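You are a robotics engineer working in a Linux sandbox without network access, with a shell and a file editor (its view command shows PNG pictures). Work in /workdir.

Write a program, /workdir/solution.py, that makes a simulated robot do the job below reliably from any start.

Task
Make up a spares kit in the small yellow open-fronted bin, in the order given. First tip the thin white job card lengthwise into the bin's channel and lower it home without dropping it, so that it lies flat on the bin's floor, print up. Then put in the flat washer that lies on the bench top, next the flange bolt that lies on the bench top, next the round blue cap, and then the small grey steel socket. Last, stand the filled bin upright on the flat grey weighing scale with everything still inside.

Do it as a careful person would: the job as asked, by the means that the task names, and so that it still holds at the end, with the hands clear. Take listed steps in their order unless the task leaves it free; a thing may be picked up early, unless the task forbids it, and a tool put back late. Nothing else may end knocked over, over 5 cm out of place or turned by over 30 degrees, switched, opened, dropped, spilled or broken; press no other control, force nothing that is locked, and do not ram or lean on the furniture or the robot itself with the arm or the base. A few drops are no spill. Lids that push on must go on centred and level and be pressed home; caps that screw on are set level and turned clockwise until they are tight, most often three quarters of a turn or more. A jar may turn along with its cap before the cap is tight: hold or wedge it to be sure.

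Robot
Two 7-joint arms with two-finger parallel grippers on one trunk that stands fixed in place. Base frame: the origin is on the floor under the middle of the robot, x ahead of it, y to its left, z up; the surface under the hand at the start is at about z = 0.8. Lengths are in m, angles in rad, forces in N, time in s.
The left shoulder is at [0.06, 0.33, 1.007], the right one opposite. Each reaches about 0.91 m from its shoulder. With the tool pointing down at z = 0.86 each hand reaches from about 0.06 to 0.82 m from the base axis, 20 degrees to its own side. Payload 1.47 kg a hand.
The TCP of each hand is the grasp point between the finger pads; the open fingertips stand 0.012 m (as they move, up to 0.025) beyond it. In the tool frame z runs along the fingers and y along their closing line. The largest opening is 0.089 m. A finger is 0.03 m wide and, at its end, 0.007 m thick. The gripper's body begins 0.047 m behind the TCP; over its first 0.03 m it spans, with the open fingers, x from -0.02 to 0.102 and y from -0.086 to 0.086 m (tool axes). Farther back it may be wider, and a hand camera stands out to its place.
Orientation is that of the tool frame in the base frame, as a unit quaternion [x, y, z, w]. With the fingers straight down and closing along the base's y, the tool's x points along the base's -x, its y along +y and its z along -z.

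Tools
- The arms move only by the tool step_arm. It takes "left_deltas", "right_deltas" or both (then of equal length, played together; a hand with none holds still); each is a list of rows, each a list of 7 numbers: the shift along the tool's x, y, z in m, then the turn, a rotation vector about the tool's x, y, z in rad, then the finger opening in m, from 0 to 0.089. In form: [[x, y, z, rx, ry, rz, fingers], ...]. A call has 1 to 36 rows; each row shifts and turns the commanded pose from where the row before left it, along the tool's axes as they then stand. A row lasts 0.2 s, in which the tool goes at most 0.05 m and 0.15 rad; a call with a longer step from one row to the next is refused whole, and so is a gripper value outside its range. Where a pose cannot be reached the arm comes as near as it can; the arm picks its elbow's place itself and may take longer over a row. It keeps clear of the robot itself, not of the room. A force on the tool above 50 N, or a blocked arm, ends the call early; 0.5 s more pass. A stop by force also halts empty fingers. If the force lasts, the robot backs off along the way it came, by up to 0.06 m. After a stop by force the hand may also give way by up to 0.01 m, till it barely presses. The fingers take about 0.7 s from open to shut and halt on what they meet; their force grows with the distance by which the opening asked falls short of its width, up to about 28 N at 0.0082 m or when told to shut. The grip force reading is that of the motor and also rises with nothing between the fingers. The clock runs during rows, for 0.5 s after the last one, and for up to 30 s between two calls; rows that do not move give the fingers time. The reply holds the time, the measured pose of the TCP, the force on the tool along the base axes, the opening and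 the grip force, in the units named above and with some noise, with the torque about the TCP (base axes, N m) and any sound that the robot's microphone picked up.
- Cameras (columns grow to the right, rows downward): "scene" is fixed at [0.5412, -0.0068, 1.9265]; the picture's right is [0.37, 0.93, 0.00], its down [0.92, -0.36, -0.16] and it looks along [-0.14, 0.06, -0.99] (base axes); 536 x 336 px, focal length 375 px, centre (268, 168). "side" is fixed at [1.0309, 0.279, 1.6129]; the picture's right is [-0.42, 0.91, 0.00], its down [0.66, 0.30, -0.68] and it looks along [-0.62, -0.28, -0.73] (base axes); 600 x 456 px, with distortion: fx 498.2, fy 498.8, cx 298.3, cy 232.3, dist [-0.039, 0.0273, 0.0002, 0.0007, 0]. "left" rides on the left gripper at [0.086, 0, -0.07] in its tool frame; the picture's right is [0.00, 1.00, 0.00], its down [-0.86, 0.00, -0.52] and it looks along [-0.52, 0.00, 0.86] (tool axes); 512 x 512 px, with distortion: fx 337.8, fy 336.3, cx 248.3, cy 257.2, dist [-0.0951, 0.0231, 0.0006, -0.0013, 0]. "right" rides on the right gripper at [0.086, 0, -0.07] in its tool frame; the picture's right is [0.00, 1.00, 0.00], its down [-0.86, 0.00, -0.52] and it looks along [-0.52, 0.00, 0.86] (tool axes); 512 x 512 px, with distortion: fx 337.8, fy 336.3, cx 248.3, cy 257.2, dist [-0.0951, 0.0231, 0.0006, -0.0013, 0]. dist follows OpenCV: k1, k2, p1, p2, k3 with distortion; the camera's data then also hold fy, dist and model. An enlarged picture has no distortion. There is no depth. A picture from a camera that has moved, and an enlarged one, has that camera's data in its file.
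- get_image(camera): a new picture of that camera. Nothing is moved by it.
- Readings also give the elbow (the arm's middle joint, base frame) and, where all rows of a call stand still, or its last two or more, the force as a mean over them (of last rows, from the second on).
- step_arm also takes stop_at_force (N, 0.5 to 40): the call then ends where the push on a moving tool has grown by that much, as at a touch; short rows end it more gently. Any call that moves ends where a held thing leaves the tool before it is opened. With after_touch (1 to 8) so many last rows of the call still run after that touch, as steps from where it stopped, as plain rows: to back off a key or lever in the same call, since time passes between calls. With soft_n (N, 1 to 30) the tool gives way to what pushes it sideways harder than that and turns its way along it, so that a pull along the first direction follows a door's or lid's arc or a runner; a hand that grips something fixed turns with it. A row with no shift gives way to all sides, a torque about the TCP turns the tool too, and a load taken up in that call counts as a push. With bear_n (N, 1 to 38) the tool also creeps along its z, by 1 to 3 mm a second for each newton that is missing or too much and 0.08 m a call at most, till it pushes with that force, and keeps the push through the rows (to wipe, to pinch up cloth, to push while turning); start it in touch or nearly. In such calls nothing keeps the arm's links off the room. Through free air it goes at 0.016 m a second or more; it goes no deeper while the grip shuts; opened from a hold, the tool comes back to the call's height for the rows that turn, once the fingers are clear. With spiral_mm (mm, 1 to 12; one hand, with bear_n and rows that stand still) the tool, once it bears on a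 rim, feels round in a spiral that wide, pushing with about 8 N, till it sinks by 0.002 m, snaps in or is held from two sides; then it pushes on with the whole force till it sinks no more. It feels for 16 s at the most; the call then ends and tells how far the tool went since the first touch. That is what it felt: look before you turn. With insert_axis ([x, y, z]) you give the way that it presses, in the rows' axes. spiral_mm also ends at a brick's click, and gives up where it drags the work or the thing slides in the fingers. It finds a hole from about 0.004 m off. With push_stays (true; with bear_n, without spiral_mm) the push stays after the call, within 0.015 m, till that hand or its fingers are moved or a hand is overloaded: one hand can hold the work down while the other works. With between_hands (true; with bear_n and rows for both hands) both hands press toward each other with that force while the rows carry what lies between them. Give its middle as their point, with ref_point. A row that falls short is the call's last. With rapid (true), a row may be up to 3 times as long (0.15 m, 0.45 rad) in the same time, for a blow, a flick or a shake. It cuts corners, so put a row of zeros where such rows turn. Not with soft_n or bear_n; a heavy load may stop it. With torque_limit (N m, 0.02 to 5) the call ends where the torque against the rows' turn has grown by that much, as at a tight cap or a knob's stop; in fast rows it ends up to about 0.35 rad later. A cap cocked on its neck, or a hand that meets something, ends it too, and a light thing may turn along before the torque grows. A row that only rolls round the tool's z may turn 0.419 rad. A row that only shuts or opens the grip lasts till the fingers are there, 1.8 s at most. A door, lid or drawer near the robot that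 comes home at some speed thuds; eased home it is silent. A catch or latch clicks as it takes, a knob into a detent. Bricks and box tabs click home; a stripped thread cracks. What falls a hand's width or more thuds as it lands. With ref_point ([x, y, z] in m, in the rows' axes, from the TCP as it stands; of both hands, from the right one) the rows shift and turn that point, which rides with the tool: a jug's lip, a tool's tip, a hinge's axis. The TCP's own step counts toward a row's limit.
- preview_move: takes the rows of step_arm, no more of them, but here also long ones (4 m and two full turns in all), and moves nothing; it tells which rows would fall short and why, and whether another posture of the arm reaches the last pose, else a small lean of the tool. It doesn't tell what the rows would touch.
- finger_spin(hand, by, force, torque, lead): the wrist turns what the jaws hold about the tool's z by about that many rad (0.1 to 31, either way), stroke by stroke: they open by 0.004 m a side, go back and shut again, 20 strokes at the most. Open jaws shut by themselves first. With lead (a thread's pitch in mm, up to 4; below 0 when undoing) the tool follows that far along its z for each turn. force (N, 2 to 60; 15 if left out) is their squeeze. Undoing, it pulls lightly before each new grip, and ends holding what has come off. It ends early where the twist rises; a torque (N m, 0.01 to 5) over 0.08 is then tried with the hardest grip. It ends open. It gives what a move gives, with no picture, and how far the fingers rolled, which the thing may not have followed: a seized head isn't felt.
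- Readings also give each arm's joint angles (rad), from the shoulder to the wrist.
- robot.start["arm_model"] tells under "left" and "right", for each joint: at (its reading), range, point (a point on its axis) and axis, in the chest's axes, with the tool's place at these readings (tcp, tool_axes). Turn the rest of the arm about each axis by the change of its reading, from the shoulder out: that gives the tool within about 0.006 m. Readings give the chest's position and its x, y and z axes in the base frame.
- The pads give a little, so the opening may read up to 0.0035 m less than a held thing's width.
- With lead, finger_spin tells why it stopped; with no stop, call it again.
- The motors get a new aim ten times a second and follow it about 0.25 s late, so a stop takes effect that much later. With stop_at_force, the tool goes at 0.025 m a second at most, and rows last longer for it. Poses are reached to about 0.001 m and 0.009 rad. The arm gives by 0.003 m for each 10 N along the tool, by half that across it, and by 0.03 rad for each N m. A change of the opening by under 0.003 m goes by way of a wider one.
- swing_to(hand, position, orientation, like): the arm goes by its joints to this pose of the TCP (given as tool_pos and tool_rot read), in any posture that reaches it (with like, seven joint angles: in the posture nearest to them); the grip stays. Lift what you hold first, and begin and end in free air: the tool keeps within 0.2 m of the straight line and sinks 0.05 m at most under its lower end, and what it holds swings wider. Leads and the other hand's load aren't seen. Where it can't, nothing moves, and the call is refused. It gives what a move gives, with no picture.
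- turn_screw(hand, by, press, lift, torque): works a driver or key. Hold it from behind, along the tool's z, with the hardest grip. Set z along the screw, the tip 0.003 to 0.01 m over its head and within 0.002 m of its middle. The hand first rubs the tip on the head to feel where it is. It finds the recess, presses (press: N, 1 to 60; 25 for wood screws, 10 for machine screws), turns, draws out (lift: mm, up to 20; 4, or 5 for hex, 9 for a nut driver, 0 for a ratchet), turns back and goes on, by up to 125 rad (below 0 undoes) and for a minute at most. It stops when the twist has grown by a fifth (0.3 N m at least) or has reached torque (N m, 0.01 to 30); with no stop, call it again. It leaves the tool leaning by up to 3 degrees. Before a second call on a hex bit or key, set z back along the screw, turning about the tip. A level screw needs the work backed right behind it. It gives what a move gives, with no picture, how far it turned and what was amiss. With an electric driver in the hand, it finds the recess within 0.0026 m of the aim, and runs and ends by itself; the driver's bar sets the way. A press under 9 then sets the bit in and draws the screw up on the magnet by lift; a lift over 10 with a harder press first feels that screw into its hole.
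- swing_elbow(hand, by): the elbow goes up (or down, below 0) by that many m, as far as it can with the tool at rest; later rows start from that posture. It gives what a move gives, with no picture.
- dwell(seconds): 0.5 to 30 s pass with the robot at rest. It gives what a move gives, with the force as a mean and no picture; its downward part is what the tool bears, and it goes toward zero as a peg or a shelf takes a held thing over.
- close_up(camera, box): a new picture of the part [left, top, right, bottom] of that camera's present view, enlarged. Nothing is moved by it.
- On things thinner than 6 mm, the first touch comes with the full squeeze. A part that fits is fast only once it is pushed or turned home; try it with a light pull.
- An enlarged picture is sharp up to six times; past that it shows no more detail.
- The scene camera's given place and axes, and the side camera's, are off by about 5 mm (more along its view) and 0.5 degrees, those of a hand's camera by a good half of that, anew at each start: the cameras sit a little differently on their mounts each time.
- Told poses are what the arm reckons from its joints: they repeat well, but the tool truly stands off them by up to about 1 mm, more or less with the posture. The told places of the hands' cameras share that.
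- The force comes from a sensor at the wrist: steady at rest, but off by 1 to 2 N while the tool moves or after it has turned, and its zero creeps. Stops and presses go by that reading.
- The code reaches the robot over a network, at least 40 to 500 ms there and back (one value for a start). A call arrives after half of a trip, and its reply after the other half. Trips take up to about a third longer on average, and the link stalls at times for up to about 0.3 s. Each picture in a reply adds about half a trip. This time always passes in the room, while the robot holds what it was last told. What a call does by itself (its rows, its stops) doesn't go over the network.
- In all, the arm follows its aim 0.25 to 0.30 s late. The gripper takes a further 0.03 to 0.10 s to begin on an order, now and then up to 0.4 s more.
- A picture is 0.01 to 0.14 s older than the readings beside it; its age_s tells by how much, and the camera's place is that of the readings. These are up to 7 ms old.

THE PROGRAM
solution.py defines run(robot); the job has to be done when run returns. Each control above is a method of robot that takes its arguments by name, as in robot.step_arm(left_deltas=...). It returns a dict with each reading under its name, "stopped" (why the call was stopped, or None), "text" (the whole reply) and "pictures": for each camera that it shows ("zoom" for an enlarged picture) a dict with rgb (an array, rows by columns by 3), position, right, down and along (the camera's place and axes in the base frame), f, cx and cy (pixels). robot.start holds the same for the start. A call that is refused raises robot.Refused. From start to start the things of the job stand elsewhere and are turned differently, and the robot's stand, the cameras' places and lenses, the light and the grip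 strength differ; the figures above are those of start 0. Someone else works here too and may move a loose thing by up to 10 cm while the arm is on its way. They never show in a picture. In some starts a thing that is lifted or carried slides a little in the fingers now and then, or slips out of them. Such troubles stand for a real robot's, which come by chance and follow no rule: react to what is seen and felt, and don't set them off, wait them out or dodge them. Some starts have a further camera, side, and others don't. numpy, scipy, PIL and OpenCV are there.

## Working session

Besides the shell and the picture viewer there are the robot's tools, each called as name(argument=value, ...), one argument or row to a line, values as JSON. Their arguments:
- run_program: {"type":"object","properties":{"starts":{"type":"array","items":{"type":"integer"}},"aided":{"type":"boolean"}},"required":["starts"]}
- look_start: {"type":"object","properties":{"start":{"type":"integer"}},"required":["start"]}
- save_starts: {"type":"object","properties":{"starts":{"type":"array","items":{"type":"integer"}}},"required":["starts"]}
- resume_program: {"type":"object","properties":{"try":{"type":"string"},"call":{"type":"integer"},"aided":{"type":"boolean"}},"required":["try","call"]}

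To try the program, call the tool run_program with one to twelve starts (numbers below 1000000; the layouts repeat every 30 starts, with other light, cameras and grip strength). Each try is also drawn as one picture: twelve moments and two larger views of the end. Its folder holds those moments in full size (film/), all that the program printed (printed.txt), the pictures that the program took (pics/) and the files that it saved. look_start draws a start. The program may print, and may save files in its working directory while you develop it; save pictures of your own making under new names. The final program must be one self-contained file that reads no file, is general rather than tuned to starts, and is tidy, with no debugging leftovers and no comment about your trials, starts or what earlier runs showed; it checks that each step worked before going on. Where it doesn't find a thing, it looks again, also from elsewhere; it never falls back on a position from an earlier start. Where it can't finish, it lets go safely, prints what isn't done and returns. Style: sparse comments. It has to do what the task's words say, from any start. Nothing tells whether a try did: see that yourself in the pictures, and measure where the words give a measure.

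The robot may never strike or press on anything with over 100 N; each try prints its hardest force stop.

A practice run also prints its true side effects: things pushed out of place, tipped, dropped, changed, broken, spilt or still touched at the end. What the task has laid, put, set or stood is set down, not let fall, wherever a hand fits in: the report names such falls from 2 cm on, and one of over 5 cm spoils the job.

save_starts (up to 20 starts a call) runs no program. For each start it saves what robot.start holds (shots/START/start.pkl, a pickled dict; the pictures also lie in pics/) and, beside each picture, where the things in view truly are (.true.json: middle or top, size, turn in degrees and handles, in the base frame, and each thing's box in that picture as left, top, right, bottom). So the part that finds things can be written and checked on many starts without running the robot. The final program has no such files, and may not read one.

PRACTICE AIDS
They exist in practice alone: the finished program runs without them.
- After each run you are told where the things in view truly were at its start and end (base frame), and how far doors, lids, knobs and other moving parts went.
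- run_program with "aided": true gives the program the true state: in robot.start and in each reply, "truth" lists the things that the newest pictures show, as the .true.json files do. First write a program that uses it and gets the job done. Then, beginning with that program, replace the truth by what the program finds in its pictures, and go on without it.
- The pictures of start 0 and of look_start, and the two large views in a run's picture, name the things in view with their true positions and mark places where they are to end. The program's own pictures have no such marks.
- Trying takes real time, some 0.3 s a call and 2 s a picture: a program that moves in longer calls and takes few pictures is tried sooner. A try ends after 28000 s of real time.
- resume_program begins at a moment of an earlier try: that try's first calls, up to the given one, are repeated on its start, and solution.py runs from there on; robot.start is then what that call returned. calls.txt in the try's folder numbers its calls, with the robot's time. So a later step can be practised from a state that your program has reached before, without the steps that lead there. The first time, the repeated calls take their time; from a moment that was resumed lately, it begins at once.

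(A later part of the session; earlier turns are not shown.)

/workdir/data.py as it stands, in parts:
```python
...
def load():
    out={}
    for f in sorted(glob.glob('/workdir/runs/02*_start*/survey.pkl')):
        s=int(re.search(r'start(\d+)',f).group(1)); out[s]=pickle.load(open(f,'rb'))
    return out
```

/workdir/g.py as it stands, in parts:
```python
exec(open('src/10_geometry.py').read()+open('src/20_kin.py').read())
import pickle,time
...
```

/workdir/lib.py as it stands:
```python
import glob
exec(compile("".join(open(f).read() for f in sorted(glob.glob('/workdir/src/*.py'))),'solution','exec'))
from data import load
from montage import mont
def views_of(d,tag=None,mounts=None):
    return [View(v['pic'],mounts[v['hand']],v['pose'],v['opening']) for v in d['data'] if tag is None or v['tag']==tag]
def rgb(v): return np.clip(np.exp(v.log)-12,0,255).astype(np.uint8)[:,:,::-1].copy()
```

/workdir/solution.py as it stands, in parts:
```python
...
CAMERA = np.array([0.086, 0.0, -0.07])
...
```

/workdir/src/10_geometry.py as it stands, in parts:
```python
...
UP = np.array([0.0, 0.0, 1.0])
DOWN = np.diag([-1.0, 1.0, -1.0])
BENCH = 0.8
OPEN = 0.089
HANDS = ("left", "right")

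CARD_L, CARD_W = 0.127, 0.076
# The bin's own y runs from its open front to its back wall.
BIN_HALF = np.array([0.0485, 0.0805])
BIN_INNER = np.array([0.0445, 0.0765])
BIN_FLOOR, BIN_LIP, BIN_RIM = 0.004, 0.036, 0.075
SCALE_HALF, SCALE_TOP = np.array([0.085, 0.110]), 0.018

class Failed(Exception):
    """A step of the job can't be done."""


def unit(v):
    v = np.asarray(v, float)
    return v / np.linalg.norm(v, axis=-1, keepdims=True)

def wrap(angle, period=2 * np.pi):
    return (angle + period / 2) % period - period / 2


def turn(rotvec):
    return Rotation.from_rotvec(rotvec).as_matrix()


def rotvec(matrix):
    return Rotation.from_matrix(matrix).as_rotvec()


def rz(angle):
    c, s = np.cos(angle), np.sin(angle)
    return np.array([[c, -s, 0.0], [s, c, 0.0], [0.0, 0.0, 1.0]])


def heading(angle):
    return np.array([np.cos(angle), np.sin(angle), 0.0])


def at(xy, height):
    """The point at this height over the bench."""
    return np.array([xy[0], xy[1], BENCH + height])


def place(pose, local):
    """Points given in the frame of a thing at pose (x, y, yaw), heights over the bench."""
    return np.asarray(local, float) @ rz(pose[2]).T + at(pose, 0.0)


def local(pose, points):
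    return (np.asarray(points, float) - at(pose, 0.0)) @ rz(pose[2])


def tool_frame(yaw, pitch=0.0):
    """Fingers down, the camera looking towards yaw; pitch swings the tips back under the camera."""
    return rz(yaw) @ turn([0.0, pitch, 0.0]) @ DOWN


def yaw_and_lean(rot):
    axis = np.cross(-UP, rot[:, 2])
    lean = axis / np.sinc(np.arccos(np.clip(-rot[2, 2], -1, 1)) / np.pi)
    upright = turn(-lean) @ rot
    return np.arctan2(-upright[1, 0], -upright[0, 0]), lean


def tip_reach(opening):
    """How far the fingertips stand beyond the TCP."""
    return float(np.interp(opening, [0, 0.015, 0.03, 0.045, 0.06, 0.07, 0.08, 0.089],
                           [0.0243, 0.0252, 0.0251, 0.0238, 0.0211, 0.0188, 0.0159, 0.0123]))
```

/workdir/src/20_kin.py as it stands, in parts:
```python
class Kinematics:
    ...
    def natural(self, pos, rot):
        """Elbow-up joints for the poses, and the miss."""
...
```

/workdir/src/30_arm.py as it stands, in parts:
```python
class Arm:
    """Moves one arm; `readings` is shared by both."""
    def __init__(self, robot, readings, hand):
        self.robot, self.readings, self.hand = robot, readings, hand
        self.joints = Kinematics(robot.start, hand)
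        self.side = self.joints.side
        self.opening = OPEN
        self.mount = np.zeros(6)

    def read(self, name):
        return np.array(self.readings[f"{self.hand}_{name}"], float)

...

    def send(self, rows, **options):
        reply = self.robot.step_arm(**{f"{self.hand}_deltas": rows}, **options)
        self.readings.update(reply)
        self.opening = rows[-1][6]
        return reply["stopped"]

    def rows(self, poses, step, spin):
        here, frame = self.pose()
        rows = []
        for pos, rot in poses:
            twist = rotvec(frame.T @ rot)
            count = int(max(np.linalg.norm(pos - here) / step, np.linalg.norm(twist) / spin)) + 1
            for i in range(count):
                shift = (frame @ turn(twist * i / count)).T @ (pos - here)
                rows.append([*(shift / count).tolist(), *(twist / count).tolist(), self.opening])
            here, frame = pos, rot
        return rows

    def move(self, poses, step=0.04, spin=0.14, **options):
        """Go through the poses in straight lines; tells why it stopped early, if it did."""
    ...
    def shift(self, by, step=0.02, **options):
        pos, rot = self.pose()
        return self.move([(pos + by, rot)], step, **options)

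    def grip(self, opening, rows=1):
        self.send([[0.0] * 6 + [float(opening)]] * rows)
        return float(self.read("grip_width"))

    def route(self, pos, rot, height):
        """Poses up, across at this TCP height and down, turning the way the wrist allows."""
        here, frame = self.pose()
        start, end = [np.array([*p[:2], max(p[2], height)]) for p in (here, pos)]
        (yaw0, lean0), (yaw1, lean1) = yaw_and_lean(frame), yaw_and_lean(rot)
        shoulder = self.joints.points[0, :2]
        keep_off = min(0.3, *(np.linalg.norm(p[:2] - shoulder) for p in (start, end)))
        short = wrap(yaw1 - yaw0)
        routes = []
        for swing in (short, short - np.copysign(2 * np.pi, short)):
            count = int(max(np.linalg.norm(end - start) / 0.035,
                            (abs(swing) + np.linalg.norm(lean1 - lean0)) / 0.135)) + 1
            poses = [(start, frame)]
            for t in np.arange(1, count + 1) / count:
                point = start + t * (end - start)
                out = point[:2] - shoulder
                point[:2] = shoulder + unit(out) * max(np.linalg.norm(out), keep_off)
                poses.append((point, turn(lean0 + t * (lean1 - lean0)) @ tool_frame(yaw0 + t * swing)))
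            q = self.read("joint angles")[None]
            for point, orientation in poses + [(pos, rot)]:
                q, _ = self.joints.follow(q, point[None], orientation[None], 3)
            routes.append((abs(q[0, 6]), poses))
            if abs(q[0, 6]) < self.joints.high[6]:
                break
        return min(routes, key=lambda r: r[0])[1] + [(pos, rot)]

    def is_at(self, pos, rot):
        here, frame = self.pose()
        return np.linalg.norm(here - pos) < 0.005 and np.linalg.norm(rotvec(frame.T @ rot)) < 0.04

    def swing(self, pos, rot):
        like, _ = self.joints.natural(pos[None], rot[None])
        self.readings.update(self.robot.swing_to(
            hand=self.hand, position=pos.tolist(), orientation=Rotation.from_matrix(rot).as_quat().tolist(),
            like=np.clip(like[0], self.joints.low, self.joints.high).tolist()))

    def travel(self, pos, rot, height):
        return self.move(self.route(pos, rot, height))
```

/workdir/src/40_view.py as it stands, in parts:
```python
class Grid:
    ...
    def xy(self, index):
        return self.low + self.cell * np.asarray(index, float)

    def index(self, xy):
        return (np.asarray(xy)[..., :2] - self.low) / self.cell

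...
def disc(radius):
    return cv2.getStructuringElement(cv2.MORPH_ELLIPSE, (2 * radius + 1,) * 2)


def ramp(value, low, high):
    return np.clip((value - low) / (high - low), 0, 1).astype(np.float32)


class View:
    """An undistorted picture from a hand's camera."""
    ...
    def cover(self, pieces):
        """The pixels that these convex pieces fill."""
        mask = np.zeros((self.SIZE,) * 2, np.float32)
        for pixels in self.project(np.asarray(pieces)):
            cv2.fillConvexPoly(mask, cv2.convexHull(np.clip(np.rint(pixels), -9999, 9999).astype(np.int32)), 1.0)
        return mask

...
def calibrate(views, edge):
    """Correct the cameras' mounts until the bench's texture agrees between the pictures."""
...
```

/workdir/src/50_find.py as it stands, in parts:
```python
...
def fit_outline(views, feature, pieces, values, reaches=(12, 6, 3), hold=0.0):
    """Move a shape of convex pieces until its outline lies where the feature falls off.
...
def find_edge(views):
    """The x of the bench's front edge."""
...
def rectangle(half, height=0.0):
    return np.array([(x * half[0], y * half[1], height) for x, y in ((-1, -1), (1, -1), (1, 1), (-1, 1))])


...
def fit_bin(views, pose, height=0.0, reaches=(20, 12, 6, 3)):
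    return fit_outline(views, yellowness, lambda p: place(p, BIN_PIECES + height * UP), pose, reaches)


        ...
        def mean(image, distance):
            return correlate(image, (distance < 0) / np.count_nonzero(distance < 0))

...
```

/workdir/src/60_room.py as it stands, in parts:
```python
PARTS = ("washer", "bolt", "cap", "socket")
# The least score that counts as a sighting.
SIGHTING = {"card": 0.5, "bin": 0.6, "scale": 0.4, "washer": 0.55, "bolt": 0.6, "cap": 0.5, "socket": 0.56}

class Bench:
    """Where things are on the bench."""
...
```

```bash
cd /workdir; sed -i 's/"socket": 0.56}/"socket": 0.48}/; s/"washer": 0.55/"washer": 0.5/' src/60_room.py; python3 - <<'EOF'
s=open('src/10_geometry.py').read()
s=s.replace('''OPEN = 0.089
''','''CLEAR = BENCH + 0.16
OPEN = 0.089
''')
s=s.replace('''BIN_INNER = np.array([0.0445, 0.0765])
BIN_FLOOR, BIN_LIP, BIN_RIM = 0.004, 0.036, 0.075
''','''BIN_FRONT, BIN_BACK = -0.075, 0.0765
BIN_FLOOR, BIN_LIP, BIN_RIM = 0.004, 0.036, 0.075
''')
s=s.replace('''    """A step of the job can't be done."""
''','''    """A step of the job can't be done."""


class Retry(Exception):
    """This attempt at a step went wrong, but another may work."""
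''')
a=s.index('def rz('); b=s.index('def yaw_and_lean')
s=s[:a]+'''def rz(angle):
    c, s, zero = np.cos(angle), np.sin(angle), np.zeros_like(angle, float)
    return np.stack([c, -s, zero, s, c, zero, zero, zero, zero + 1], -1).reshape(*np.shape(angle), 3, 3)


def ramp(value, low, high):
    return np.clip((value - low) / (high - low), 0, 1).astype(np.float32)


def at(xy, height):
    """The point at this height over the bench."""
    return np.asarray(xy)[..., [0, 1, 1]] * [1, 1, 0] + UP * (BENCH + height)


def place(pose, points):
    """Points of a thing at a pose (x, y, yaw), given in its own frame; one pose, or one point, or many of both."""
    pose, points = np.asarray(pose, float), np.asarray(points, float)
    origin = at(pose, 0.0).reshape(*pose.shape[:-1], *[1] * (points.ndim - 1), 3)
    return points @ np.swapaxes(rz(pose[..., 2]), -1, -2) + origin


def tool_frame(yaw, pitch=0.0):
    """Fingers down, the camera looking towards yaw; pitch swings the tips back under the camera."""
    return rz(yaw) @ turn([0.0, pitch, 0.0]) @ DOWN


'''+s[b:]
open('src/10_geometry.py','w').write(s)
s=open('src/40_view.py').read()
s=s.replace('''def ramp(value, low, high):
    return np.clip((value - low) / (high - low), 0, 1).astype(np.float32)


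''','')
open('src/40_view.py','w').write(s)
s=open('src/20_kin.py').read()
s+='''
    def strain(self, pos, rot):
        """0 for easy poses, a few near the joints' limits, 100 out of reach."""
        pos, shape = np.reshape(pos, (-1, 3)), np.shape(pos)[:-1]
        rot = np.broadcast_to(rot, (*shape, 3, 3)).reshape(-1, 3, 3)
        wrist = pos - 0.247 * rot[:, :, 2]
        cost = np.full(len(pos), 100.0)
        near = np.linalg.norm(wrist - self.points[0], axis=1) < 0.73
        if near.any():
            q, miss = self.natural(pos[near], rot[near])
            slack = np.minimum(q - self.low, self.high - q)
            posts = np.array([[0.0, 0.0], self.points[0, :2] * [1, -1], self.points[0, :2]])
            body = np.stack([pos, wrist, pos + rot @ CAMERA], 1)[near, :, None, :2]
            cost[near] = (100 * (miss > 0.002) + 4 * ramp(q[:, 3], 0.85, 0.35) + 2 * ramp(slack[:, 6], 0.35, 0.0)
                          + 4 * ramp(slack[:, :6], 0.3, 0.0).sum(1)
                          + 8 * ramp(np.linalg.norm(body - posts, axis=-1).min((1, 2)), 0.19, 0.12))
        return cost.reshape(shape)

    def stretch(self, xy):
        """A quick guess at the strain of working there with the fingers down."""
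        radius = np.linalg.norm(xy[..., :2] - self.points[0, :2], axis=-1)
        return 100 * (ramp(radius, 0.25, 0.19) ** 2 + ramp(radius, 0.68, 0.76) ** 2)
'''
open('src/20_kin.py','w').write(s)
s=open('src/10_geometry.py').read()
s=s.replace('HANDS = ("left", "right")\n','HANDS = ("left", "right")\nCAMERA = np.array([0.086, 0.0, -0.07])\n')
s+='''

def hand_points(opening):
    """Points over the underside of the hand, in the tool frame."""
    tip, half = tip_reach(opening), opening / 2
    finger = [(0, 0), (0.007, 0), (0.013, 0.008), (0.02, 0.036), (0.033, 0.046), (0.046, 0.054)]
    points = [(x, side * (half + y), tip - z) for x in (-0.015, -0.005, 0.005, 0.015) for side in (-1, 1) for y, z in finger]
    points += [(x, y, -0.047) for x in (-0.022, 0.022) for y in (-0.05, -0.025, 0, 0.025, 0.05)]
    points += [(x, y, -0.05) for x in (0.05, 0.075, 0.102) for y in (-0.022, 0, 0.022)]
    points += [(-0.062, y, -0.075) for y in (-0.025, 0, 0.025)]
    points += [(0.06 * np.cos(a), 0.06 * np.sin(a), z) for a in np.arange(8) * np.pi / 4 for z in (-0.11, -0.17)]
    return np.array(points)
'''
open('src/10_geometry.py','w').write(s)

s=open('src/30_arm.py').read()
s=s.replace('''        self.mount = np.zeros(6)
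''','''        self.held = None
        self.mount = np.zeros(6)
''')
a=s.index('    def send('); b=s.index('    def rows(')
s=s[:a]+'''    def send(self, rows, **options):
        reply = self.robot.step_arm(**{f"{self.hand}_deltas": rows}, **options)
        self.readings.update(reply)
        self.opening = rows[-1][6]
        if self.held and self.read("grip_width") < self.held:
            self.held = None
            raise Retry("it slipped out of the fingers")
        return reply["stopped"]

    def still(self, count):
        return [[0.0] * 6 + [self.opening]] * count

'''+s[b:]
a=s.index('    def grip('); b=s.index('    def route(')
s=s[:a]+'''    def grip(self, opening, rows=1):
        self.held, self.opening = None, float(opening)
        self.send(self.still(rows))
        return float(self.read("grip_width"))

    def rise(self, height=CLEAR):
        for _ in range(3):
            if self.pose()[0][2] < height - 0.003:
                self.shift(UP * (height - self.pose()[0][2]))

    def lower(self, pos, rot, force=5.0, step=0.005):
        """Feel along a straight line; tells how far short of its end something was met."""
        met = self.move([(pos, rot)], step, stop_at_force=force)
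        return float(np.linalg.norm(self.pose()[0] - pos)) if met else 0.0

'''+s[b:]
a=s.index('    def travel(')
s=s[:a]+'''    def travel(self, pos, rot, height=CLEAR):
        for attempt in range(3):
            stopped = self.move(self.route(pos, rot, height))
            if self.is_at(pos, rot):
                return
            if not stopped and attempt == 0:
                self.rise(CLEAR + 0.08)
                self.swing(np.array([*pos[:2], max(pos[2], CLEAR + 0.08)]), rot)
            elif stopped:
                self.rise(max(height, min(self.pose()[0][2] + 0.05, CLEAR + 0.1)))
        raise Retry(f"the {self.hand} hand can't get where it should")

    def look(self):
        picture = self.robot.get_image(camera=self.hand)["pictures"][self.hand]
        return View(picture, self.mount, self.pose(), float(self.read("grip_width")))
'''
s=s.replace('''        self.readings.update(self.robot.swing_to(
            hand=self.hand, position=pos.tolist(), orientation=Rotation.from_matrix(rot).as_quat().tolist(),
            like=np.clip(like[0], self.joints.low, self.joints.high).tolist()))
''','''        try:
            self.readings.update(self.robot.swing_to(
                hand=self.hand, position=pos.tolist(), orientation=Rotation.from_matrix(rot).as_quat().tolist(),
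                like=np.clip(like[0], self.joints.low, self.joints.high).tolist()))
        except self.robot.Refused:
            pass
''')
open('src/30_arm.py','w').write(s)

s=open('src/60_room.py').read()
s+='''

def crowding(gap):
    """The cost of passing this close to something."""
    return np.interp(gap, [-0.03, -0.002, 0.003, 0.008, 0.02], [60, 20, 4, 0.8, 0])


def hand_crowding(room, pos, rot, opening):
    return crowding(room(hand_points(opening) @ np.swapaxes(rot, -1, -2) + pos[..., None, :]).min(-1))


def plate(half, height, spacing=0.019):
    """Points all over a rectangle."""
    xs, ys = (np.linspace(-h, h, int(2 * h / spacing) + 2) for h in half)
    return np.array([(x, y, height) for x in xs for y in ys])
'''
open('src/60_room.py','w').write(s)
EOF
cat > src/70_plan.py <<'EOF'


OVERHANG = 0.035
DRAG_OPENING, DRAG_STROKE = 0.03, 0.125
FENCE_OPENING, FENCE_PIVOT, FENCE_TURN = 0.043, 0.095, np.radians(48)
RAMP_OPENING = 0.07
CARD_FOOT = 0.018


def pinch_pose(card):
    """The tool across the card's near end, with the card pointing away from the camera."""
    ahead = np.concatenate([card[..., :2], wrap(card[..., 2:], np.pi)], -1)
    return place(ahead, [-CARD_L / 2 - 0.001, 0.0, 0.009]), tool_frame(ahead[..., 2])


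def can_pinch(card, edge):
    pos, rot = pinch_pose(card)
    tips = rectangle((0.015, OPEN / 2 + 0.007)) @ rot.T + pos
    return tips[:, 0].max() < edge - 0.003 and card[0] > edge + 0.012


def turned(card, end, angle):
    """The card after it has swung round a pivot beyond one of its ends."""
    pivot = np.array([end * FENCE_PIVOT, 0.0, 0.0])
    return np.concatenate([place(card, pivot - rz(angle) @ pivot)[..., :2], card[..., 2:] + angle], -1)


def fence_pose(card, end, sense, flip=0):
    """The sides of both fingers against the card's long edge, away from the pivot."""
    pos = place(card, [-end * 0.033, end * sense * (CARD_W / 2 + 0.015), tip_reach(FENCE_OPENING)])
    return pos, tool_frame(card[..., 2] + np.pi / 2 + flip * np.pi)


class CardPlanner:
    """Chooses drags and turns that bring the card end-on over the bench's edge."""

    def __init__(self, bench, arms):
        self.edge, self.arms, self.room = bench.edge, arms, bench.room(without=["card"])
        self.points = plate((CARD_L / 2, CARD_W / 2), 0.0)

    def lying(self, cards):
        return crowding(self.room(place(cards, self.points)).min(-1)) + 50 * ramp(cards[..., 0] - self.edge, 0.026, 0.0)

    def stretch(self, path):
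        return np.min([arm.joints.stretch(path).max(0) for arm in self.arms], axis=0)

    def drag_cost(self, start, end):
        length = np.linalg.norm((end - start)[..., :2], axis=-1)
        path = np.linspace(*np.broadcast_arrays(start, end), 9)
        effort = 0.6 + 6 * length + self.lying(path[1:]).mean(0) * (0.5 + 10 * length) + self.stretch(path)
        return np.where(length > 0.004, effort, 0.0)

    def turn_cost(self, cards, end, angle):
        path = np.array([turned(cards, end, angle * t) for t in np.linspace(0, 1, 5)])
        poses = [fence_pose(path, end, np.sign(angle), flip) for flip in (0, 1)]
        hand = np.min([hand_crowding(self.room, *pose, FENCE_OPENING).max(0) for pose in poses], axis=0)
        pos = poses[0][0]
        return (1.2 + abs(angle) + 2 * self.lying(path[1:]).mean(0) + hand + self.stretch(pos)
                + 50 * ramp(pos[..., 0].min(0) - self.edge, 0.04, 0.02))

    def next_move(self, card):
        """("drag", pose) or ("turn", end, angle): the first move of the best plan."""
        slant = wrap(card[2], np.pi)
        ways = rz(np.arange(8) * np.pi / 4)[:, :, 0]
        staged = card + np.vstack([np.zeros(3), *(ways * length for length in (0.03, 0.07, 0.12))])
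        staging = self.drag_cost(card, staged)
        turnings = [[]] if abs(slant) < np.radians(11) else [
            [(end, angle / count) for end in ends]
            for angle in (-slant, np.copysign(np.pi, slant) - slant) for count in (1, 2, 3)
            if FENCE_TURN / 3 * (count - 1) <= abs(angle) / count <= FENCE_TURN
            for ends in itertools.product((1, -1), repeat=count)]
        goals = np.zeros((41, 3)) + [self.edge + CARD_L / 2 - OVERHANG, card[1], 0.0]
        goals[:, 1] += 0.02 * np.arange(-20, 21)
        goals[:, 2] = card[2] + sum(angle for _, angle in turnings[0])
        pos, rot = pinch_pose(goals)
        pinching = np.min([arm.joints.strain(pos, rot) for arm in self.arms], axis=0)
        pinching += hand_crowding(self.room, pos, rot, OPEN) + self.lying(goals)
        keep = np.argsort(pinching + 6 * np.abs(goals[:, 1] - card[1]))[:16]
        goals, pinching = goals[keep], pinching[keep]
        best = (np.inf, None)
        for turning in turnings:
            cards, cost = staged, staging.copy()
            for end, angle in turning:
                cost += self.turn_cost(cards, end, angle)
                cards = turned(cards, end, angle)
            goals[:, 2] = cards[0, 2]
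            cards, ends = np.broadcast_arrays(cards[:, None], goals)
            corners = np.concatenate([cards[..., :1], ends[..., 1:]], -1)
            for via in (cards, corners):
                total = cost[:, None] + self.drag_cost(cards, via) + self.drag_cost(via, ends) + pinching
                i, j = np.unravel_index(total.argmin(), total.shape)
                if total[i, j] < best[0]:
                    stop = staged[i] if i else via[i, j] if np.abs(via[i, j] - card).max() > 0.004 else ends[i, j]
                    best = total[i, j], ("turn", *turning[0]) if turning and not i else ("drag", stop.copy())
        return best[1]


def ramp_pose(bins, back, height, slope, reach, roll):
    """The lower pad as a ramp in the bin's channel, its point `reach` from the tip
    lying `back` short of the back wall and `height` over the floor. Lengths in mm, slope in degrees."""
    slope = np.radians(slope)
    along, normal = np.array([0, np.cos(slope), -np.sin(slope)]), np.array([0, np.sin(slope), np.cos(slope)])
    contact = np.array([0.0, BIN_BACK - back / 1000, BIN_FLOOR + height / 1000])
    tcp = contact - along * (tip_reach(RAMP_OPENING) - reach / 1000) + normal * RAMP_OPENING / 2
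    return place(bins, tcp), rz(bins[..., 2]) @ np.array([np.cross(roll * normal, along), roll * normal, along]).T


def ramp_steps(back, height):
    """From behind the raised end of the card, in under it, home, and down."""
    steps = [(back + 16, height - 1, 42, 15), (back, height - 1, 42, 15), (back - 10, 53, 42, 15)]
    for tilt, slope, reach in ((23.5, 42, 15), (22, 55, 18), (16, 68, 20), (10, 76, 18), (5, 80, 8.5)):
        steps.append((1000 * CARD_L * np.cos(np.radians(tilt)), 1000 * CARD_L * np.sin(np.radians(tilt)), slope, reach))
    return steps + [(130.5, 11, 80, 8.5)]


def ramp_cost(room, arm, bins, roll, steps=ramp_steps(179, 41)):
    poses = [ramp_pose(bins, *steps[i], roll) for i in (0, 3, -1)]
    return (np.max([arm.joints.strain(*pose) for pose in poses], axis=0)
            + np.max([hand_crowding(room, *pose, RAMP_OPENING) for pose in poses], axis=0))


def leaning_card(foot):
    """The tilt of a card that rests on the lip with its far end on the floor at y = foot."""
    return np.arctan2(BIN_LIP - BIN_FLOOR, foot - BIN_FRONT)


def laying_pose(bins, grasp):
    """The tool pose that lays the card on the lip, given the card's place and axes in the tool frame."""
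    axes = rz(np.pi / 2) @ turn([0.0, leaning_card(CARD_FOOT) + 0.012, 0.0])
    middle = np.array([0.0, CARD_FOOT, BIN_FLOOR + 0.001]) - axes[:, 0] * CARD_L / 2
    rot = axes @ grasp[1].T
    return place(bins, middle - rot @ grasp[0]), rz(bins[..., 2]) @ rot


CARD_GRASP = np.array([-CARD_L / 2 - 0.001, 0.0, 0.009]), DOWN.T
WALL_GRIPS = list(itertools.product((1, -1), (0, 1)))


def wall_pose(bins, side, flip, height=0.0):
    """The tool astride the middle of a side wall."""
    return place(bins, [side * 0.0465, 0.0, 0.072 + height]), tool_frame(bins[..., 2] + np.pi / 2 + flip * np.pi)


def carry_costs(room, arms, here, goals, height):
    """The cost of each way to hold the bin, for each goal."""
    costs = {}
    for arm, (side, flip) in itertools.product(arms, WALL_GRIPS):
        ends = wall_pose(here, side, flip), wall_pose(goals, side, flip, height)
        costs[arm, side, flip] = sum(arm.joints.strain(*end) + hand_crowding(room, *end, 0.03) for end in ends)
    return costs


# Per part: its width, the fingertips' height over its base, its grip point along its own x, and where that goes in the bin.
GRIPS = {"washer": (0.027, 0.0, 0.0, (-0.020, -0.035)), "bolt": (0.010, 0.0015, -0.008, (0.005, 0.016)),
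         "cap": (0.028, 0.004, 0.0, (0.020, -0.034)), "socket": (0.0185, 0.014, 0.0, (-0.021, -0.003))}


def pick_poses(name, pose):
    width, tips, along, _ = GRIPS[name]
    yaws = pose[2] + (np.array([0, np.pi]) if name == "bolt" else np.arange(24) * np.pi / 12)
    return np.tile(place(pose, [along, 0.0, tips + tip_reach(width)]), (len(yaws), 1)), tool_frame(yaws)


def drop_pose(name, bins, flip):
    width, tips, _, spot = GRIPS[name]
    return place(bins, [*spot, BIN_FLOOR + tips + tip_reach(width)]), tool_frame(bins[..., 2] + flip * np.pi)
EOF
cat > src/80_job.py <<'EOF'


# Camera places and directions from which each hand surveys its side of the bench.
SURVEY = {"right": [(0.47, 0.08, 1.22, -90), (0.45, -0.12, 1.24, -90), (0.42, -0.32, 1.24, -90),
                    (0.30, -0.2, 1.2, -20), (0.62, -0.1, 1.2, 180)],
          "left": [(0.45, 0.44, 1.22, 90), (0.66, 0.45, 1.2, 180), (0.64, 0.15, 1.2, 180),
                   (0.47, 0.22, 1.22, 90), (0.47, 0.0, 1.22, 90), (0.30, 0.25, 1.2, 20)]}


class Job:
    def __init__(self, robot):
        readings = dict(robot.start)
        self.arms = [Arm(robot, readings, hand) for hand in HANDS]
        self.active = self.bench = None
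        self.waiting = ["card", *PARTS]

    def park(self, arm):
        pos, rot = np.array([0.25, arm.side * 0.62, 1.12]), tool_frame(arm.side * 2.4)
        if not arm.is_at(pos, rot):
            arm.rise(CLEAR + 0.08)
            arm.travel(pos, rot, 1.1)

    def use(self, arm):
        """Only one hand is over the bench at a time."""
        if arm is not self.active:
            self.park(self.arms[1 - self.arms.index(arm)])
            self.active = arm
        return arm

    def survey(self, names, offset=0.0):
        views = []
        for arm in self.arms[::-1]:
            self.use(arm).rise()
            arm.grip(OPEN)
            for x, y, z, yaw in SURVEY[arm.hand]:
                rot = tool_frame(np.radians(yaw) + 6 * offset, 0.3)
                arm.travel(np.array([x, y + offset, z]) - rot @ CAMERA, rot, 1.05)
                views.append(arm.look())
        if self.bench is None:
            calibrate(views, find_edge(views))
            self.bench = Bench(views)
        self.bench.survey(views, names)

    def find_all(self):
        names = ["bin", "scale", *self.waiting]
        for offset in (0.0, 0.06, -0.06):
            self.survey(names, offset)
            missing = [name for name in names if name not in self.bench.poses]
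            if not missing:
                return
        raise Failed("can't find the " + " or the ".join(missing))

    def look_at(self, point, distance, arms=None, unlike=()):
        """A picture of a point from the handiest side that differs from the views `unlike`."""
        yaws, pitch = np.arange(16) * np.pi / 8, 0.2
        rot = tool_frame(yaws, pitch)
        pos = point - rot @ (CAMERA + np.array([-0.42, 0.0, 0.91]) * distance)
        pos[:, 2] = np.maximum(pos[:, 2], BENCH + 0.125)
        room, options = self.bench.room(), []
        for arm in arms or self.arms:
            cost = arm.joints.strain(pos, rot) + hand_crowding(room, pos, rot, OPEN) + 1.5 * (arm is not self.active)
            cost += 0.15 * np.abs(arm.joints.natural(pos, rot)[0][:, 6] - arm.read("joint angles")[6])
            for view in unlike:
                cost += 3 * ramp(rot[:, :, 1] @ view.axes[:, 0], -0.2, 1.0)
            options.append((cost.min(), arm, cost.argmin()))
        _, arm, i = min(options, key=lambda o: o[0])
        self.use(arm).travel(pos[i], rot[i], pos[i, 2] if np.linalg.norm(arm.pose()[0] - pos[i]) < 0.1 else CLEAR)
        return arm.look()

    def locate(self, name, arms=None):
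        """The thing's pose, once a new picture bears out the one before."""
        bench, views = self.bench, []
        distance = {"card": 0.27, "bin": 0.3, "scale": 0.36}.get(name, 0.21)
        for _ in range(6):
            if name not in bench.poses:
                self.find_all()
            last = bench.poses[name]
            views.append(self.look_at(at(last, 0.0), distance, arms, views[-1:]))
            if bench.spot(name, views[-1:], last, 0.006 if name in PARTS else 0.025):
                return bench.poses[name]
            if not bench.spot(name, views[-1:], last):
                for _ in range(2):
                    views.append(self.look_at(at(last, 0.0), 0.36, arms, views[-1:]))
                if not bench.spot(name, views[-3:], last, 0.18):
                    del bench.poses[name]
        raise Failed(f"can't tell where the {name} is")

    def attempt(self, step, *arguments):
        for _ in range(6):
            try:
                return step(*arguments)
            except Retry as trouble:
                reason = trouble
                print(f"Trying again: {trouble}.")
                self.let_go()
        raise Failed(reason)

    def let_go(self):
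        """Set down what the hand holds, and lift it clear."""
        arm = self.active
        if arm.held:
            pos, rot = arm.pose()
            arm.lower(at(pos, 0.01), rot, 4.0)
            arm.grip(min(arm.read("grip_width") + 0.016, OPEN))
        arm.rise()

    def descend(self, arm, pos, rot, opening, short=0.0):
        """Come down to a pose from above, ready to stop if something is in the way."""
        self.use(arm).rise(min(CLEAR, pos[2] + 0.1))
        if abs(arm.opening - opening) > 0.001:
            arm.grip(opening)
        above = pos + UP * max(BENCH + 0.125 - pos[2], 0.06)
        arm.travel(above, rot, above[2] if np.linalg.norm(arm.pose()[0] - above) < 0.1 else CLEAR)
        if arm.lower(pos + UP * short, rot) > 0.003:
            raise Retry("something is in the hand's way")

    def slide(self, arm, path, rot, opening, force):
        """Press down at the first pose and keep pressing along the others."""
        self.descend(arm, path[0], rot[0], opening, 0.004)
        arm.lower(path[0] - UP * 0.004, rot[0], 2.0, 0.001)
        sunk = arm.pose()[0][2] - path[0][2]
        rows = arm.rows([(p + UP * sunk, r) for p, r in zip(path[1:], rot[1:])], 1.0, 1.0)
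        arm.send(arm.still(4) + rows, bear_n=force)
        arm.shift(UP * 0.02, 0.005)
        arm.rise(BENCH + 0.125)

    def drag_card(self, card, goal):
        by = (goal - card) * [1, 1, 0]
        by /= np.ceil(np.linalg.norm(by) / DRAG_STROKE)
        path = at(card, tip_reach(DRAG_OPENING)) + np.outer(np.linspace(-0.03, 0.97, int(np.linalg.norm(by) / 0.004) + 2), by)
        skews = np.arange(12) * np.pi / 6
        rots = tool_frame(np.arctan2(by[1], by[0]) + skews)
        ends = np.broadcast_to(path[[0, len(path) // 2, -1], None], (3, 12, 3))
        crowd = hand_crowding(self.bench.room(without=["card"]), ends, rots, DRAG_OPENING).max(0) + np.abs(np.sin(skews))
        costs = [arm.joints.strain(ends, rots).max(0) + crowd + (arm is not self.active) for arm in self.arms]
        a, i = np.unravel_index(np.argmin(costs), (2, 12))
        self.slide(self.arms[a], path, [rots[i]] * len(path), DRAG_OPENING, 9)
        self.bench.poses["card"] = card + 0.92 * by

    def turn_card(self, card, end, angle):
        sense = np.sign(angle)
        cards = np.array([turned(card, end, a) for a in np.linspace(-0.045 * sense, angle, int(abs(angle) / 0.03) + 4)])
        room, options = self.bench.room(without=["card"]), []
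        for arm, flip in itertools.product(self.arms, (0, 1)):
            pos, rot = fence_pose(cards, end, sense, flip)
            cost = arm.joints.strain(pos, rot).max() + hand_crowding(room, pos, rot, FENCE_OPENING).max()
            options.append((cost + (arm is not self.active), arm, pos, rot))
        _, arm, pos, rot = min(options, key=lambda o: o[0])
        self.slide(arm, pos, rot, FENCE_OPENING, 3)
        self.bench.poses["card"] = cards[-1]

    def card_to_edge(self):
        """Slide the card until its end stands out over the bench's edge; gives the hand that can take it."""
        for _ in range(20):
            card = self.locate("card")
            strains = [arm.joints.strain(*pinch_pose(card)) for arm in self.arms]
            if can_pinch(card, self.bench.edge) and min(strains) < 3:
                return self.arms[np.argmin(strains)]
            kind, *move = CardPlanner(self.bench, self.arms).next_move(card)
            (self.drag_card if kind == "drag" else self.turn_card)(card, *move)
        raise Failed("the card won't come to the bench's edge")

    def carry_bin(self, goals, extra, height):
        """Carry the bin by a side wall to the best of these poses, keeping it as low as the way allows."""
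        here, room = self.bench.poses["bin"], self.bench.room(without=["bin"])
        costs = carry_costs(room, self.arms, here, goals, height)
        arm, side, flip = way = min(costs, key=lambda k: (costs[k] + extra).min() + 0.5 * (k[0] is not self.active))
        goal = goals[(costs[way] + extra).argmin()]
        self.descend(arm, *wall_pose(here, side, flip), 0.03)
        if not 0.002 < arm.grip(0.0, 2) < 0.008:
            arm.grip(0.03)
            raise Retry("the fingers missed the bin's wall")
        arm.held = 0.0015
        grasp, frame = arm.pose()
        points = (place(here, plate(BIN_HALF + 0.005, 0.0)) - grasp) @ frame
        pos, rot = wall_pose(goal, side, flip, height)
        for lift in (0.01, 0.022, 0.033, 0.045, 0.07, 0.11):
            route = arm.route(pos + UP * 0.01, rot, grasp[2] + lift)
            if lift > height + 0.008 and min(room(points @ r.T + p - UP * 0.004).min() for p, r in route[:-1]) > 0.006:
                break
        arm.shift(UP * lift, 0.006)
        self.bench.poses["bin"] = goal
        arm.travel(pos + UP * (lift - height), rot, grasp[2] + lift)
        arm.lower(pos - UP * 0.012, rot, 4.5, 0.002)
        arm.grip(0.03, 2)
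        arm.rise(CLEAR + height)

    def make_way(self, need, now):
        """Leave the bin where it is if the step costs little there (`now`), else move it to where `need` is least."""
        bench = self.bench
        if now < 2.5:
            return
        here, room = self.locate("bin"), bench.room(without=["bin"])
        steps = np.arange(-10, 11) * 0.03
        goals = here + np.array(list(itertools.product(steps, steps, wrap(np.arange(24) * np.pi / 12))))
        footprint = place(goals, plate(BIN_HALF + 0.005, 0.0))
        cost = (crowding(room(footprint).min(1) - 0.006) + 20 * ramp(footprint[..., 0].min(1) - bench.edge, 0.02, 0.0)
                + 3 * np.linalg.norm((goals - here)[:, :2], axis=1) + 0.15 * np.abs(goals[:, 2] - here[2]))
        for name in {"scale", *self.waiting} - {"card"}:
            served = [arm.joints.stretch(goals) + arm.joints.stretch(bench.poses[name]) for arm in self.arms]
            cost += np.minimum(np.min(served, axis=0), 1.0)
            if name in PARTS:
                cost += 0.7 * ramp(np.linalg.norm(footprint[..., :2] - bench.poses[name][:2], axis=-1).min(1), 0.07, 0.02)
        keep = np.argsort(cost)[:1200]
        goals, cost = goals[keep], cost[keep] + need(goals[keep])
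        keep = np.argsort(cost)[:150]
        goals, cost = goals[keep], cost[keep]
        if (cost + np.min(list(carry_costs(room, self.arms, here, goals, 0.0).values()), axis=0)).min() < now + 1:
            self.carry_bin(goals, cost, 0.0)
            self.locate("bin")

    def measure_grasp(self, arm, grasp):
        """The held card's place and axes in the tool frame, from a new picture."""
        view, (pos, rot) = arm.look(), arm.pose()
        corners = CARD_CORNERS - [0, 0, 0]

        def pieces(values):
            return (corners @ (grasp[1] @ turn(values[3:])).T + grasp[0] + values[:3]) @ rot.T + pos

        values, share = fit_outline([view], paper, pieces, np.zeros(6), (40, 20, 10, 5, 3), 60)
        if share < 0.6:
            raise Retry("the card isn't held as it should be")
        return (grasp[0] + values[:3], grasp[1] @ turn(values[3:])), view, pieces(values)

    def lay_card(self):
        """Take the card by its end and lay it into the bin, the far end on the floor and the near end on the lip."""
        bench = self.bench
        arm = self.card_to_edge()
        room = bench.room(without=["bin", "card"])

        def need(bins):
            pos, rot = laying_pose(bins, CARD_GRASP)
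            ramps = [ramp_cost(room, a, bins, roll) for a in self.arms for roll in (1, -1)]
            return arm.joints.strain(pos, rot) + hand_crowding(room, pos, rot, OPEN) + np.min(ramps, axis=0)

        before = bench.poses["bin"]
        self.make_way(need, need(before))
        if bench.poses["bin"] is not before and self.card_to_edge() is not arm:
            raise Retry("the card has moved")
        self.descend(arm, *pinch_pose(bench.poses["card"]), OPEN)
        if abs(arm.grip(CARD_W - 0.01, 4) - CARD_W) > 0.004:
            arm.grip(OPEN)
            raise Retry("the fingers missed the card")
        arm.held = CARD_W - 0.006
        arm.shift(UP * 0.012, 0.004)
        pos, rot = arm.pose()
        arm.travel(np.array([bench.edge + 0.1, pos[1], CLEAR]), rot)
        grasp, _, _ = self.measure_grasp(arm, CARD_GRASP)
        pos, rot = laying_pose(bench.poses["bin"], grasp)
        arm.travel(pos + UP * 0.11, rot, CLEAR + 0.01)
        grasp, view, card = self.measure_grasp(arm, grasp)
        view.valid *= 1 - cv2.dilate(view.cover(card), disc(3))
        pose, share = fit_bin([view], bench.poses["bin"], reaches=(10, 5, 3))
        debug("bin from lay hover", pose, share, grasp[0], rotvec(DOWN @ grasp[1]))
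        pos, rot = laying_pose(bench.poses["bin"], grasp)
        arm.move([(pos + UP * 0.1, rot)])
        if arm.lower(pos, rot, 3.0, 0.003) > 0.006:
            raise Retry("something is in the card's way")
        arm.grip(OPEN, 2)
        arm.shift(rz(bench.poses["bin"][2]) @ [0.0, -0.025, 0.01], 0.007)
        arm.rise()

    def card_in_bin(self):
        """The y of the card's far end in the bin and the card's tilt, or None if it isn't there."""
        pose = self.locate("bin")
        view = self.last_view

        def pieces(values):
            x, foot, yaw, tilt = values
            axes = rz(np.pi / 2 + yaw) @ turn([0.0, tilt, 0.0])
            return place(pose, (CARD_CORNERS - [CARD_L / 2, 0, 0]) @ axes.T + [x, foot, BIN_FLOOR])

        guesses = [(0, foot, 0, leaning_card(foot)) for foot in (CARD_FOOT - 0.02, CARD_FOOT, CARD_FOOT + 0.02)]
        fits = [fit_outline([view], paper, pieces, guess, (16, 8, 3), 5) for guess in guesses + [(0, 0.07, 0, 0)]]
        values, share = max(fits, key=lambda f: f[1])
        debug("card in bin", values, share)
        return (values[1], values[3]) if share > 0.6 else None

    def lower_card(self, foot, tilt):
        """Slip a fingertip under the card's raised end, push the card home and let the end down along the pad."""
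        pose, room = self.bench.poses["bin"], self.bench.room(without=["bin", "card"])
        steps = ramp_steps(1000 * (BIN_BACK - foot + CARD_L * np.cos(tilt)), 1000 * CARD_L * np.sin(tilt))
        arm, roll = min(itertools.product(self.arms, (1, -1)),
                        key=lambda way: ramp_cost(room, way[0], pose, way[1], steps) + 0.5 * (way[0] is not self.active))
        path = [ramp_pose(pose, *step, roll) for step in steps]
        self.descend(arm, *path[0], RAMP_OPENING)
        arm.move(path[1:], 0.003, 0.04, stop_at_force=8.0)
        arm.shift(UP * 0.015, 0.003)
        arm.rise()

    def put_card(self):
        bench = self.bench
        for _ in range(4):
            state = None if "card" in bench.poses else self.card_in_bin()
            if state is None:
                if "card" not in bench.poses:
                    self.find_all()
                self.lay_card()
                del bench.poses["card"]
            elif state[1] > 0.06:
                self.lower_card(*state)
            else:
                return self.waiting.remove("card")
        raise Failed("the card doesn't lie flat in the bin")

    def pick_costs(self, name, room, bins):
        """Per hand: the cost of each grasp, and of each way round in the bin."""
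        pos, rot = pick_poses(name, self.bench.poses[name])
        crowd = hand_crowding(room, pos, rot, GRIPS[name][0] + 0.015)
        return {arm: (arm.joints.strain(pos, rot) + crowd,
                      np.array([arm.joints.strain(*drop_pose(name, bins, flip)) for flip in (0, 1)])) for arm in self.arms}

    def put_part(self, name):
        bench = self.bench
        width, tips, _, _ = GRIPS[name]

        def least(room, bins):
            return np.min([pick.min() + drop.min(0) for pick, drop in self.pick_costs(name, room, bins).values()], axis=0)

        def need(bins):
            gap = np.array([bench.distance("bin", bench.poses[name], pose) for pose in bins])
            return least(bench.room(without=[name, "bin"]), bins) + 5 * ramp(gap, 0.075, 0.03)

        before = None
        while before is not bench.poses["bin"]:
            self.locate(name)
            moved_once, before = before is not None, bench.poses["bin"]
            if not moved_once:
                self.make_way(need, least(bench.room(without=[name]), before))
        pos, rot = pick_poses(name, bench.poses[name])
        options = []
        for arm, (pick, drop) in self.pick_costs(name, bench.room(without=[name]), bench.poses["bin"]).items():
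            twist = np.abs(arm.joints.natural(pos, rot)[0][:, 6] - arm.read("joint angles")[6])
            cost = pick + (drop if name == "bolt" else drop.min()) + (arm is not self.active) + 0.1 * twist
            i = cost.argmin()
            options.append((cost[i], arm, i, i if name == "bolt" else drop.argmin()))
        _, arm, i, flip = min(options, key=lambda o: o[0])
        self.descend(arm, pos[i], rot[i], width + 0.015, 0.004 * (tips < 0.003))
        if tips < 0.003:
            arm.lower(pos[i] - UP * 0.006, rot[i], 2.0, 0.001)
            arm.shift(UP * (tips + tip_reach(width) - tip_reach(arm.opening) + 0.0004))
        held = arm.grip(width - 0.009, 3)
        debug(name, "held", held)
        if not -0.004 < held - width < (0.011 if name == "bolt" else 0.004):
            arm.grip(width + 0.015)
            raise Retry(f"the fingers missed the {name}")
        arm.held = width - 0.006
        arm.shift(UP * 0.01, 0.004)
        pose = self.locate("bin", [arm])
        pos, rot = drop_pose(name, pose, flip)
        self.descend(arm, pos, rot, arm.opening, 0.012)
        arm.lower(pos - UP * 0.012, rot, 2.0, 0.0015)
        debug(name, "set at", arm.pose()[0][2] - pos[2])
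        arm.shift(UP * 0.0007)
        arm.grip(arm.read("grip_width") + 0.008, 2)
        arm.shift(UP * 0.02, 0.006)
        arm.rise(BENCH + 0.125)
        self.waiting.remove(name)
        del bench.poses[name]

    def weigh(self):
        bench = self.bench
        scale = self.locate("scale")
        # Turned like this, the bin keeps off the tare button, whichever end that is at.
        goals = scale + np.outer(np.radians([-13, 167, 90, 270]), UP)
        extra = np.array([0.0, 0.0, 3.0, 3.0])
        room = bench.room(without=["bin"])

        def need(bins):
            return np.min([arm.joints.strain(*wall_pose(bins, *grip)) + (arm.joints.strain(*wall_pose(goals, *grip, SCALE_TOP)) + extra).min()
                           for arm in self.arms for grip in WALL_GRIPS], axis=0)

        self.make_way(need, need(bench.poses["bin"]))
        self.locate("bin")
        self.carry_bin(goals, extra + 0.1 * np.abs(wrap(goals[:, 2] - bench.poses["bin"][2])), SCALE_TOP)


def run(robot):
    job = Job(robot)
    steps = [("the card", job.put_card), *((f"the {name}", job.put_part, name) for name in PARTS), ("weighing the bin", job.weigh)]
    try:
        job.attempt(job.find_all)
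        while steps:
            job.attempt(*steps[0][1:])
            steps.pop(0)
    except (Failed, robot.Refused) as trouble:
        print(f"Stopped: {trouble}. Not done: " + ", ".join(step[0] for step in steps) + ".")
        job.let_go()
EOF
python3 - <<'EOF'
s=open('/workdir/src/80_job.py').read()
s=s.replace("        return arm.look()\n\n    def locate","        self.last_view = arm.look()\n        return self.last_view\n\n    def locate")
open('/workdir/src/80_job.py','w').write(s)
EOF
cat > dev_tail.py <<'EOF'


np.set_printoptions(precision=4, suppress=True, linewidth=200)
import pickle, traceback
_J = {}
def debug(*a):
    print(f"[{_J['job'].arms[0].readings['t']:.0f}]", *[np.round(x, 4) if isinstance(x, (float, np.floating, np.ndarray)) else x for x in a])
def _wrap(cls, name, show=lambda self, a, r: a):
    f = getattr(cls, name)
    def g(self, *a, **k):
        r = f(self, *a, **k)
        out = show(self, a, r)
        if out is not None: debug(name, *out)
        return r
    setattr(cls, name, g)
_init = Job.__init__
def _i(self, robot):
    _init(self, robot); _J["job"] = self
Job.__init__ = _i
_wrap(Bench, "spot", lambda s, a, r: None if r and (len(a) < 3 or a[0] != "card") else (a[0], r, *s.last))
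_wrap(Job, "drag_card", lambda s, a, r: (s.active.hand, a[1]))
_wrap(Job, "turn_card", lambda s, a, r: (s.active.hand, a[1], a[2], s.bench.poses["card"]))
_wrap(Job, "carry_bin", lambda s, a, r: (s.active.hand, s.bench.poses["bin"]))
_wrap(Arm, "swing", lambda s, a, r: (s.hand, a[0], s.read("joint angles")))
_wrap(Arm, "send", lambda s, a, r: (s.hand, r[:110], s.pose()[0]) if r and "as much as was asked" not in r else None)
EOF
cat > build.sh <<'EOF'
#!/bin/bash
cd /workdir
if [ "$1" = final ]; then cat src/*.py | grep -v '^ *debug(' > solution.py; else cat src/*.py dev_tail.py $1 > solution.py; fi
python3 -m py_compile solution.py
EOF
chmod +x build.sh; ./build.sh
cat > t3.py <<'EOF'
from lib import *
import pickle,time
np.set_printoptions(precision=3,suppress=True,linewidth=200)
D=load(); C=pickle.load(open('calib.pkl','rb'))
class R: pass
for s,d in list(D.items())[:8]:
    r=R(); r.start=d['start']; job=Job(r)
    V=views_of(d,'survey',C[s][0]); b=job.bench=Bench(V); b.survey(V,['bin','scale','card',*PARTS])
    card=b.poses['card']; print(s,card,b.edge)
    for k in range(10):
        strains=[arm.joints.strain(*pinch_pose(card)) for arm in job.arms]
        if can_pinch(card,b.edge) and min(strains)<3: print('  pinch',np.round(strains,2)); break
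        t=time.time(); kind,*m=CardPlanner(b,job.arms).next_move(card)
        card=m[0] if kind=='drag' else turned(card,*m)
        print('  ',kind,m if kind=='turn' else '',card,round(time.time()-t,1))
    arm=job.arms[np.argmin(strains)]; room=b.room(without=['bin','card']); bins=b.poses['bin']
    pos,rot=laying_pose(bins,CARD_GRASP)
    print('  lay',arm.joints.strain(pos,rot),hand_crowding(room,pos,rot,OPEN),'ramps',np.array([ramp_cost(room,a,bins,roll) for a in job.arms for roll in (1,-1)]))
EOF
python3 t3.py
```

```text
33 [0.548 0.382 1.213] 0.351
   drag  [0.527 0.403 1.213] 0.5
   turn [1, np.float64(-0.6066987553959309)] [0.482 0.438 0.607] 0.5
   turn [1, np.float64(-0.6066987553959304)] [0.465 0.492 0.   ] 0.3
   drag  [0.379 0.492 0.   ] 0.2
  pinch [  0. 100.]
  lay 0.0 0.0 ramps [ 30.      1.387 130.    100.547]
35 [0.596 0.353 0.949] 0.351
   drag  [0.617 0.374 0.949] 0.5
   turn [1, np.float64(-0.4745139860828489)] [0.588 0.408 0.475] 0.5
   turn [1, np.float64(-0.4745139860828491)] [ 0.578  0.451 -0.   ] 0.2
   drag  [ 0.379  0.491 -0.   ] 0.2
  pinch [  0. 100.]
  lay 0.0 0.01416010657946265 ramps [121.429 104.     23.429   4.   ]
43 [ 0.457  0.27  -0.055] 0.30200000000000005
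   drag  [ 0.331  0.55  -0.055] 0.2
  pinch [  0. 100.]
  lay 0.0 0.0 ramps [5.32 5.32 5.32 5.32]
44 [ 0.392  0.428 -1.588] 0.30200000000000005
   drag  [ 0.422  0.428 -1.588] 0.4
   turn [-1, np.float64(-0.7767052833717016)] [ 0.356  0.457 -2.365] 0.4
   turn [1, np.float64(-0.7767052833717019)] [ 0.383  0.39  -3.142] 0.6
   drag  [ 0.331  0.55  -3.142] 0.2
  pinch [  0. 100.]
  lay 0.3114343285560608 0.0 ramps [5.105 2.596 0.    0.354]
47 [ 0.393  0.608 -0.641] 0.30200000000000005
   turn [-1, np.float64(0.6408988592626405)] [0.412 0.665 0.   ] 0.6
   drag  [0.331 0.665 0.   ] 0.2
  pinch [  0. 100.]
  lay 0.0 0.0 ramps [  0.   0. 100. 100.]
49 [0.406 0.05  0.263] 0.30200000000000005
   turn [1, np.float64(-0.26323262739455155)] [ 0.403  0.074 -0.   ] 0.3
   drag  [ 0.333  0.074 -0.   ] 0.2
  pinch [0. 0.]
  lay 0.0 0.0 ramps [2.976 0.999 4.592 2.072]
51 [0.488 0.499 0.383] 0.30200000000000005
   turn [1, np.float64(-0.38252787837965485)] [ 0.481  0.535 -0.   ] 0.3
   drag  [ 0.331  0.555 -0.   ] 0.2
  pinch [  0. 100.]
  lay 0.0 0.0 ramps [100.734 100.734   2.734   0.734]
59 [0.401 0.414 1.487] 0.30200000000000005
   drag  [0.401 0.534 1.487] 0.4
   drag  [0.422 0.556 1.487] 0.4
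   turn [1, np.float64(-0.7433871473081548)] [0.36  0.586 0.743] 0.4
   turn [-1, np.float64(-0.7433871473081552)] [ 0.385  0.522 -0.   ] 0.6
   drag  [ 0.331  0.542 -0.   ] 0.2
  pinch [  0. 100.]
  lay 0.0 0.0 ramps [1.251 0.    0.    0.   ]
```

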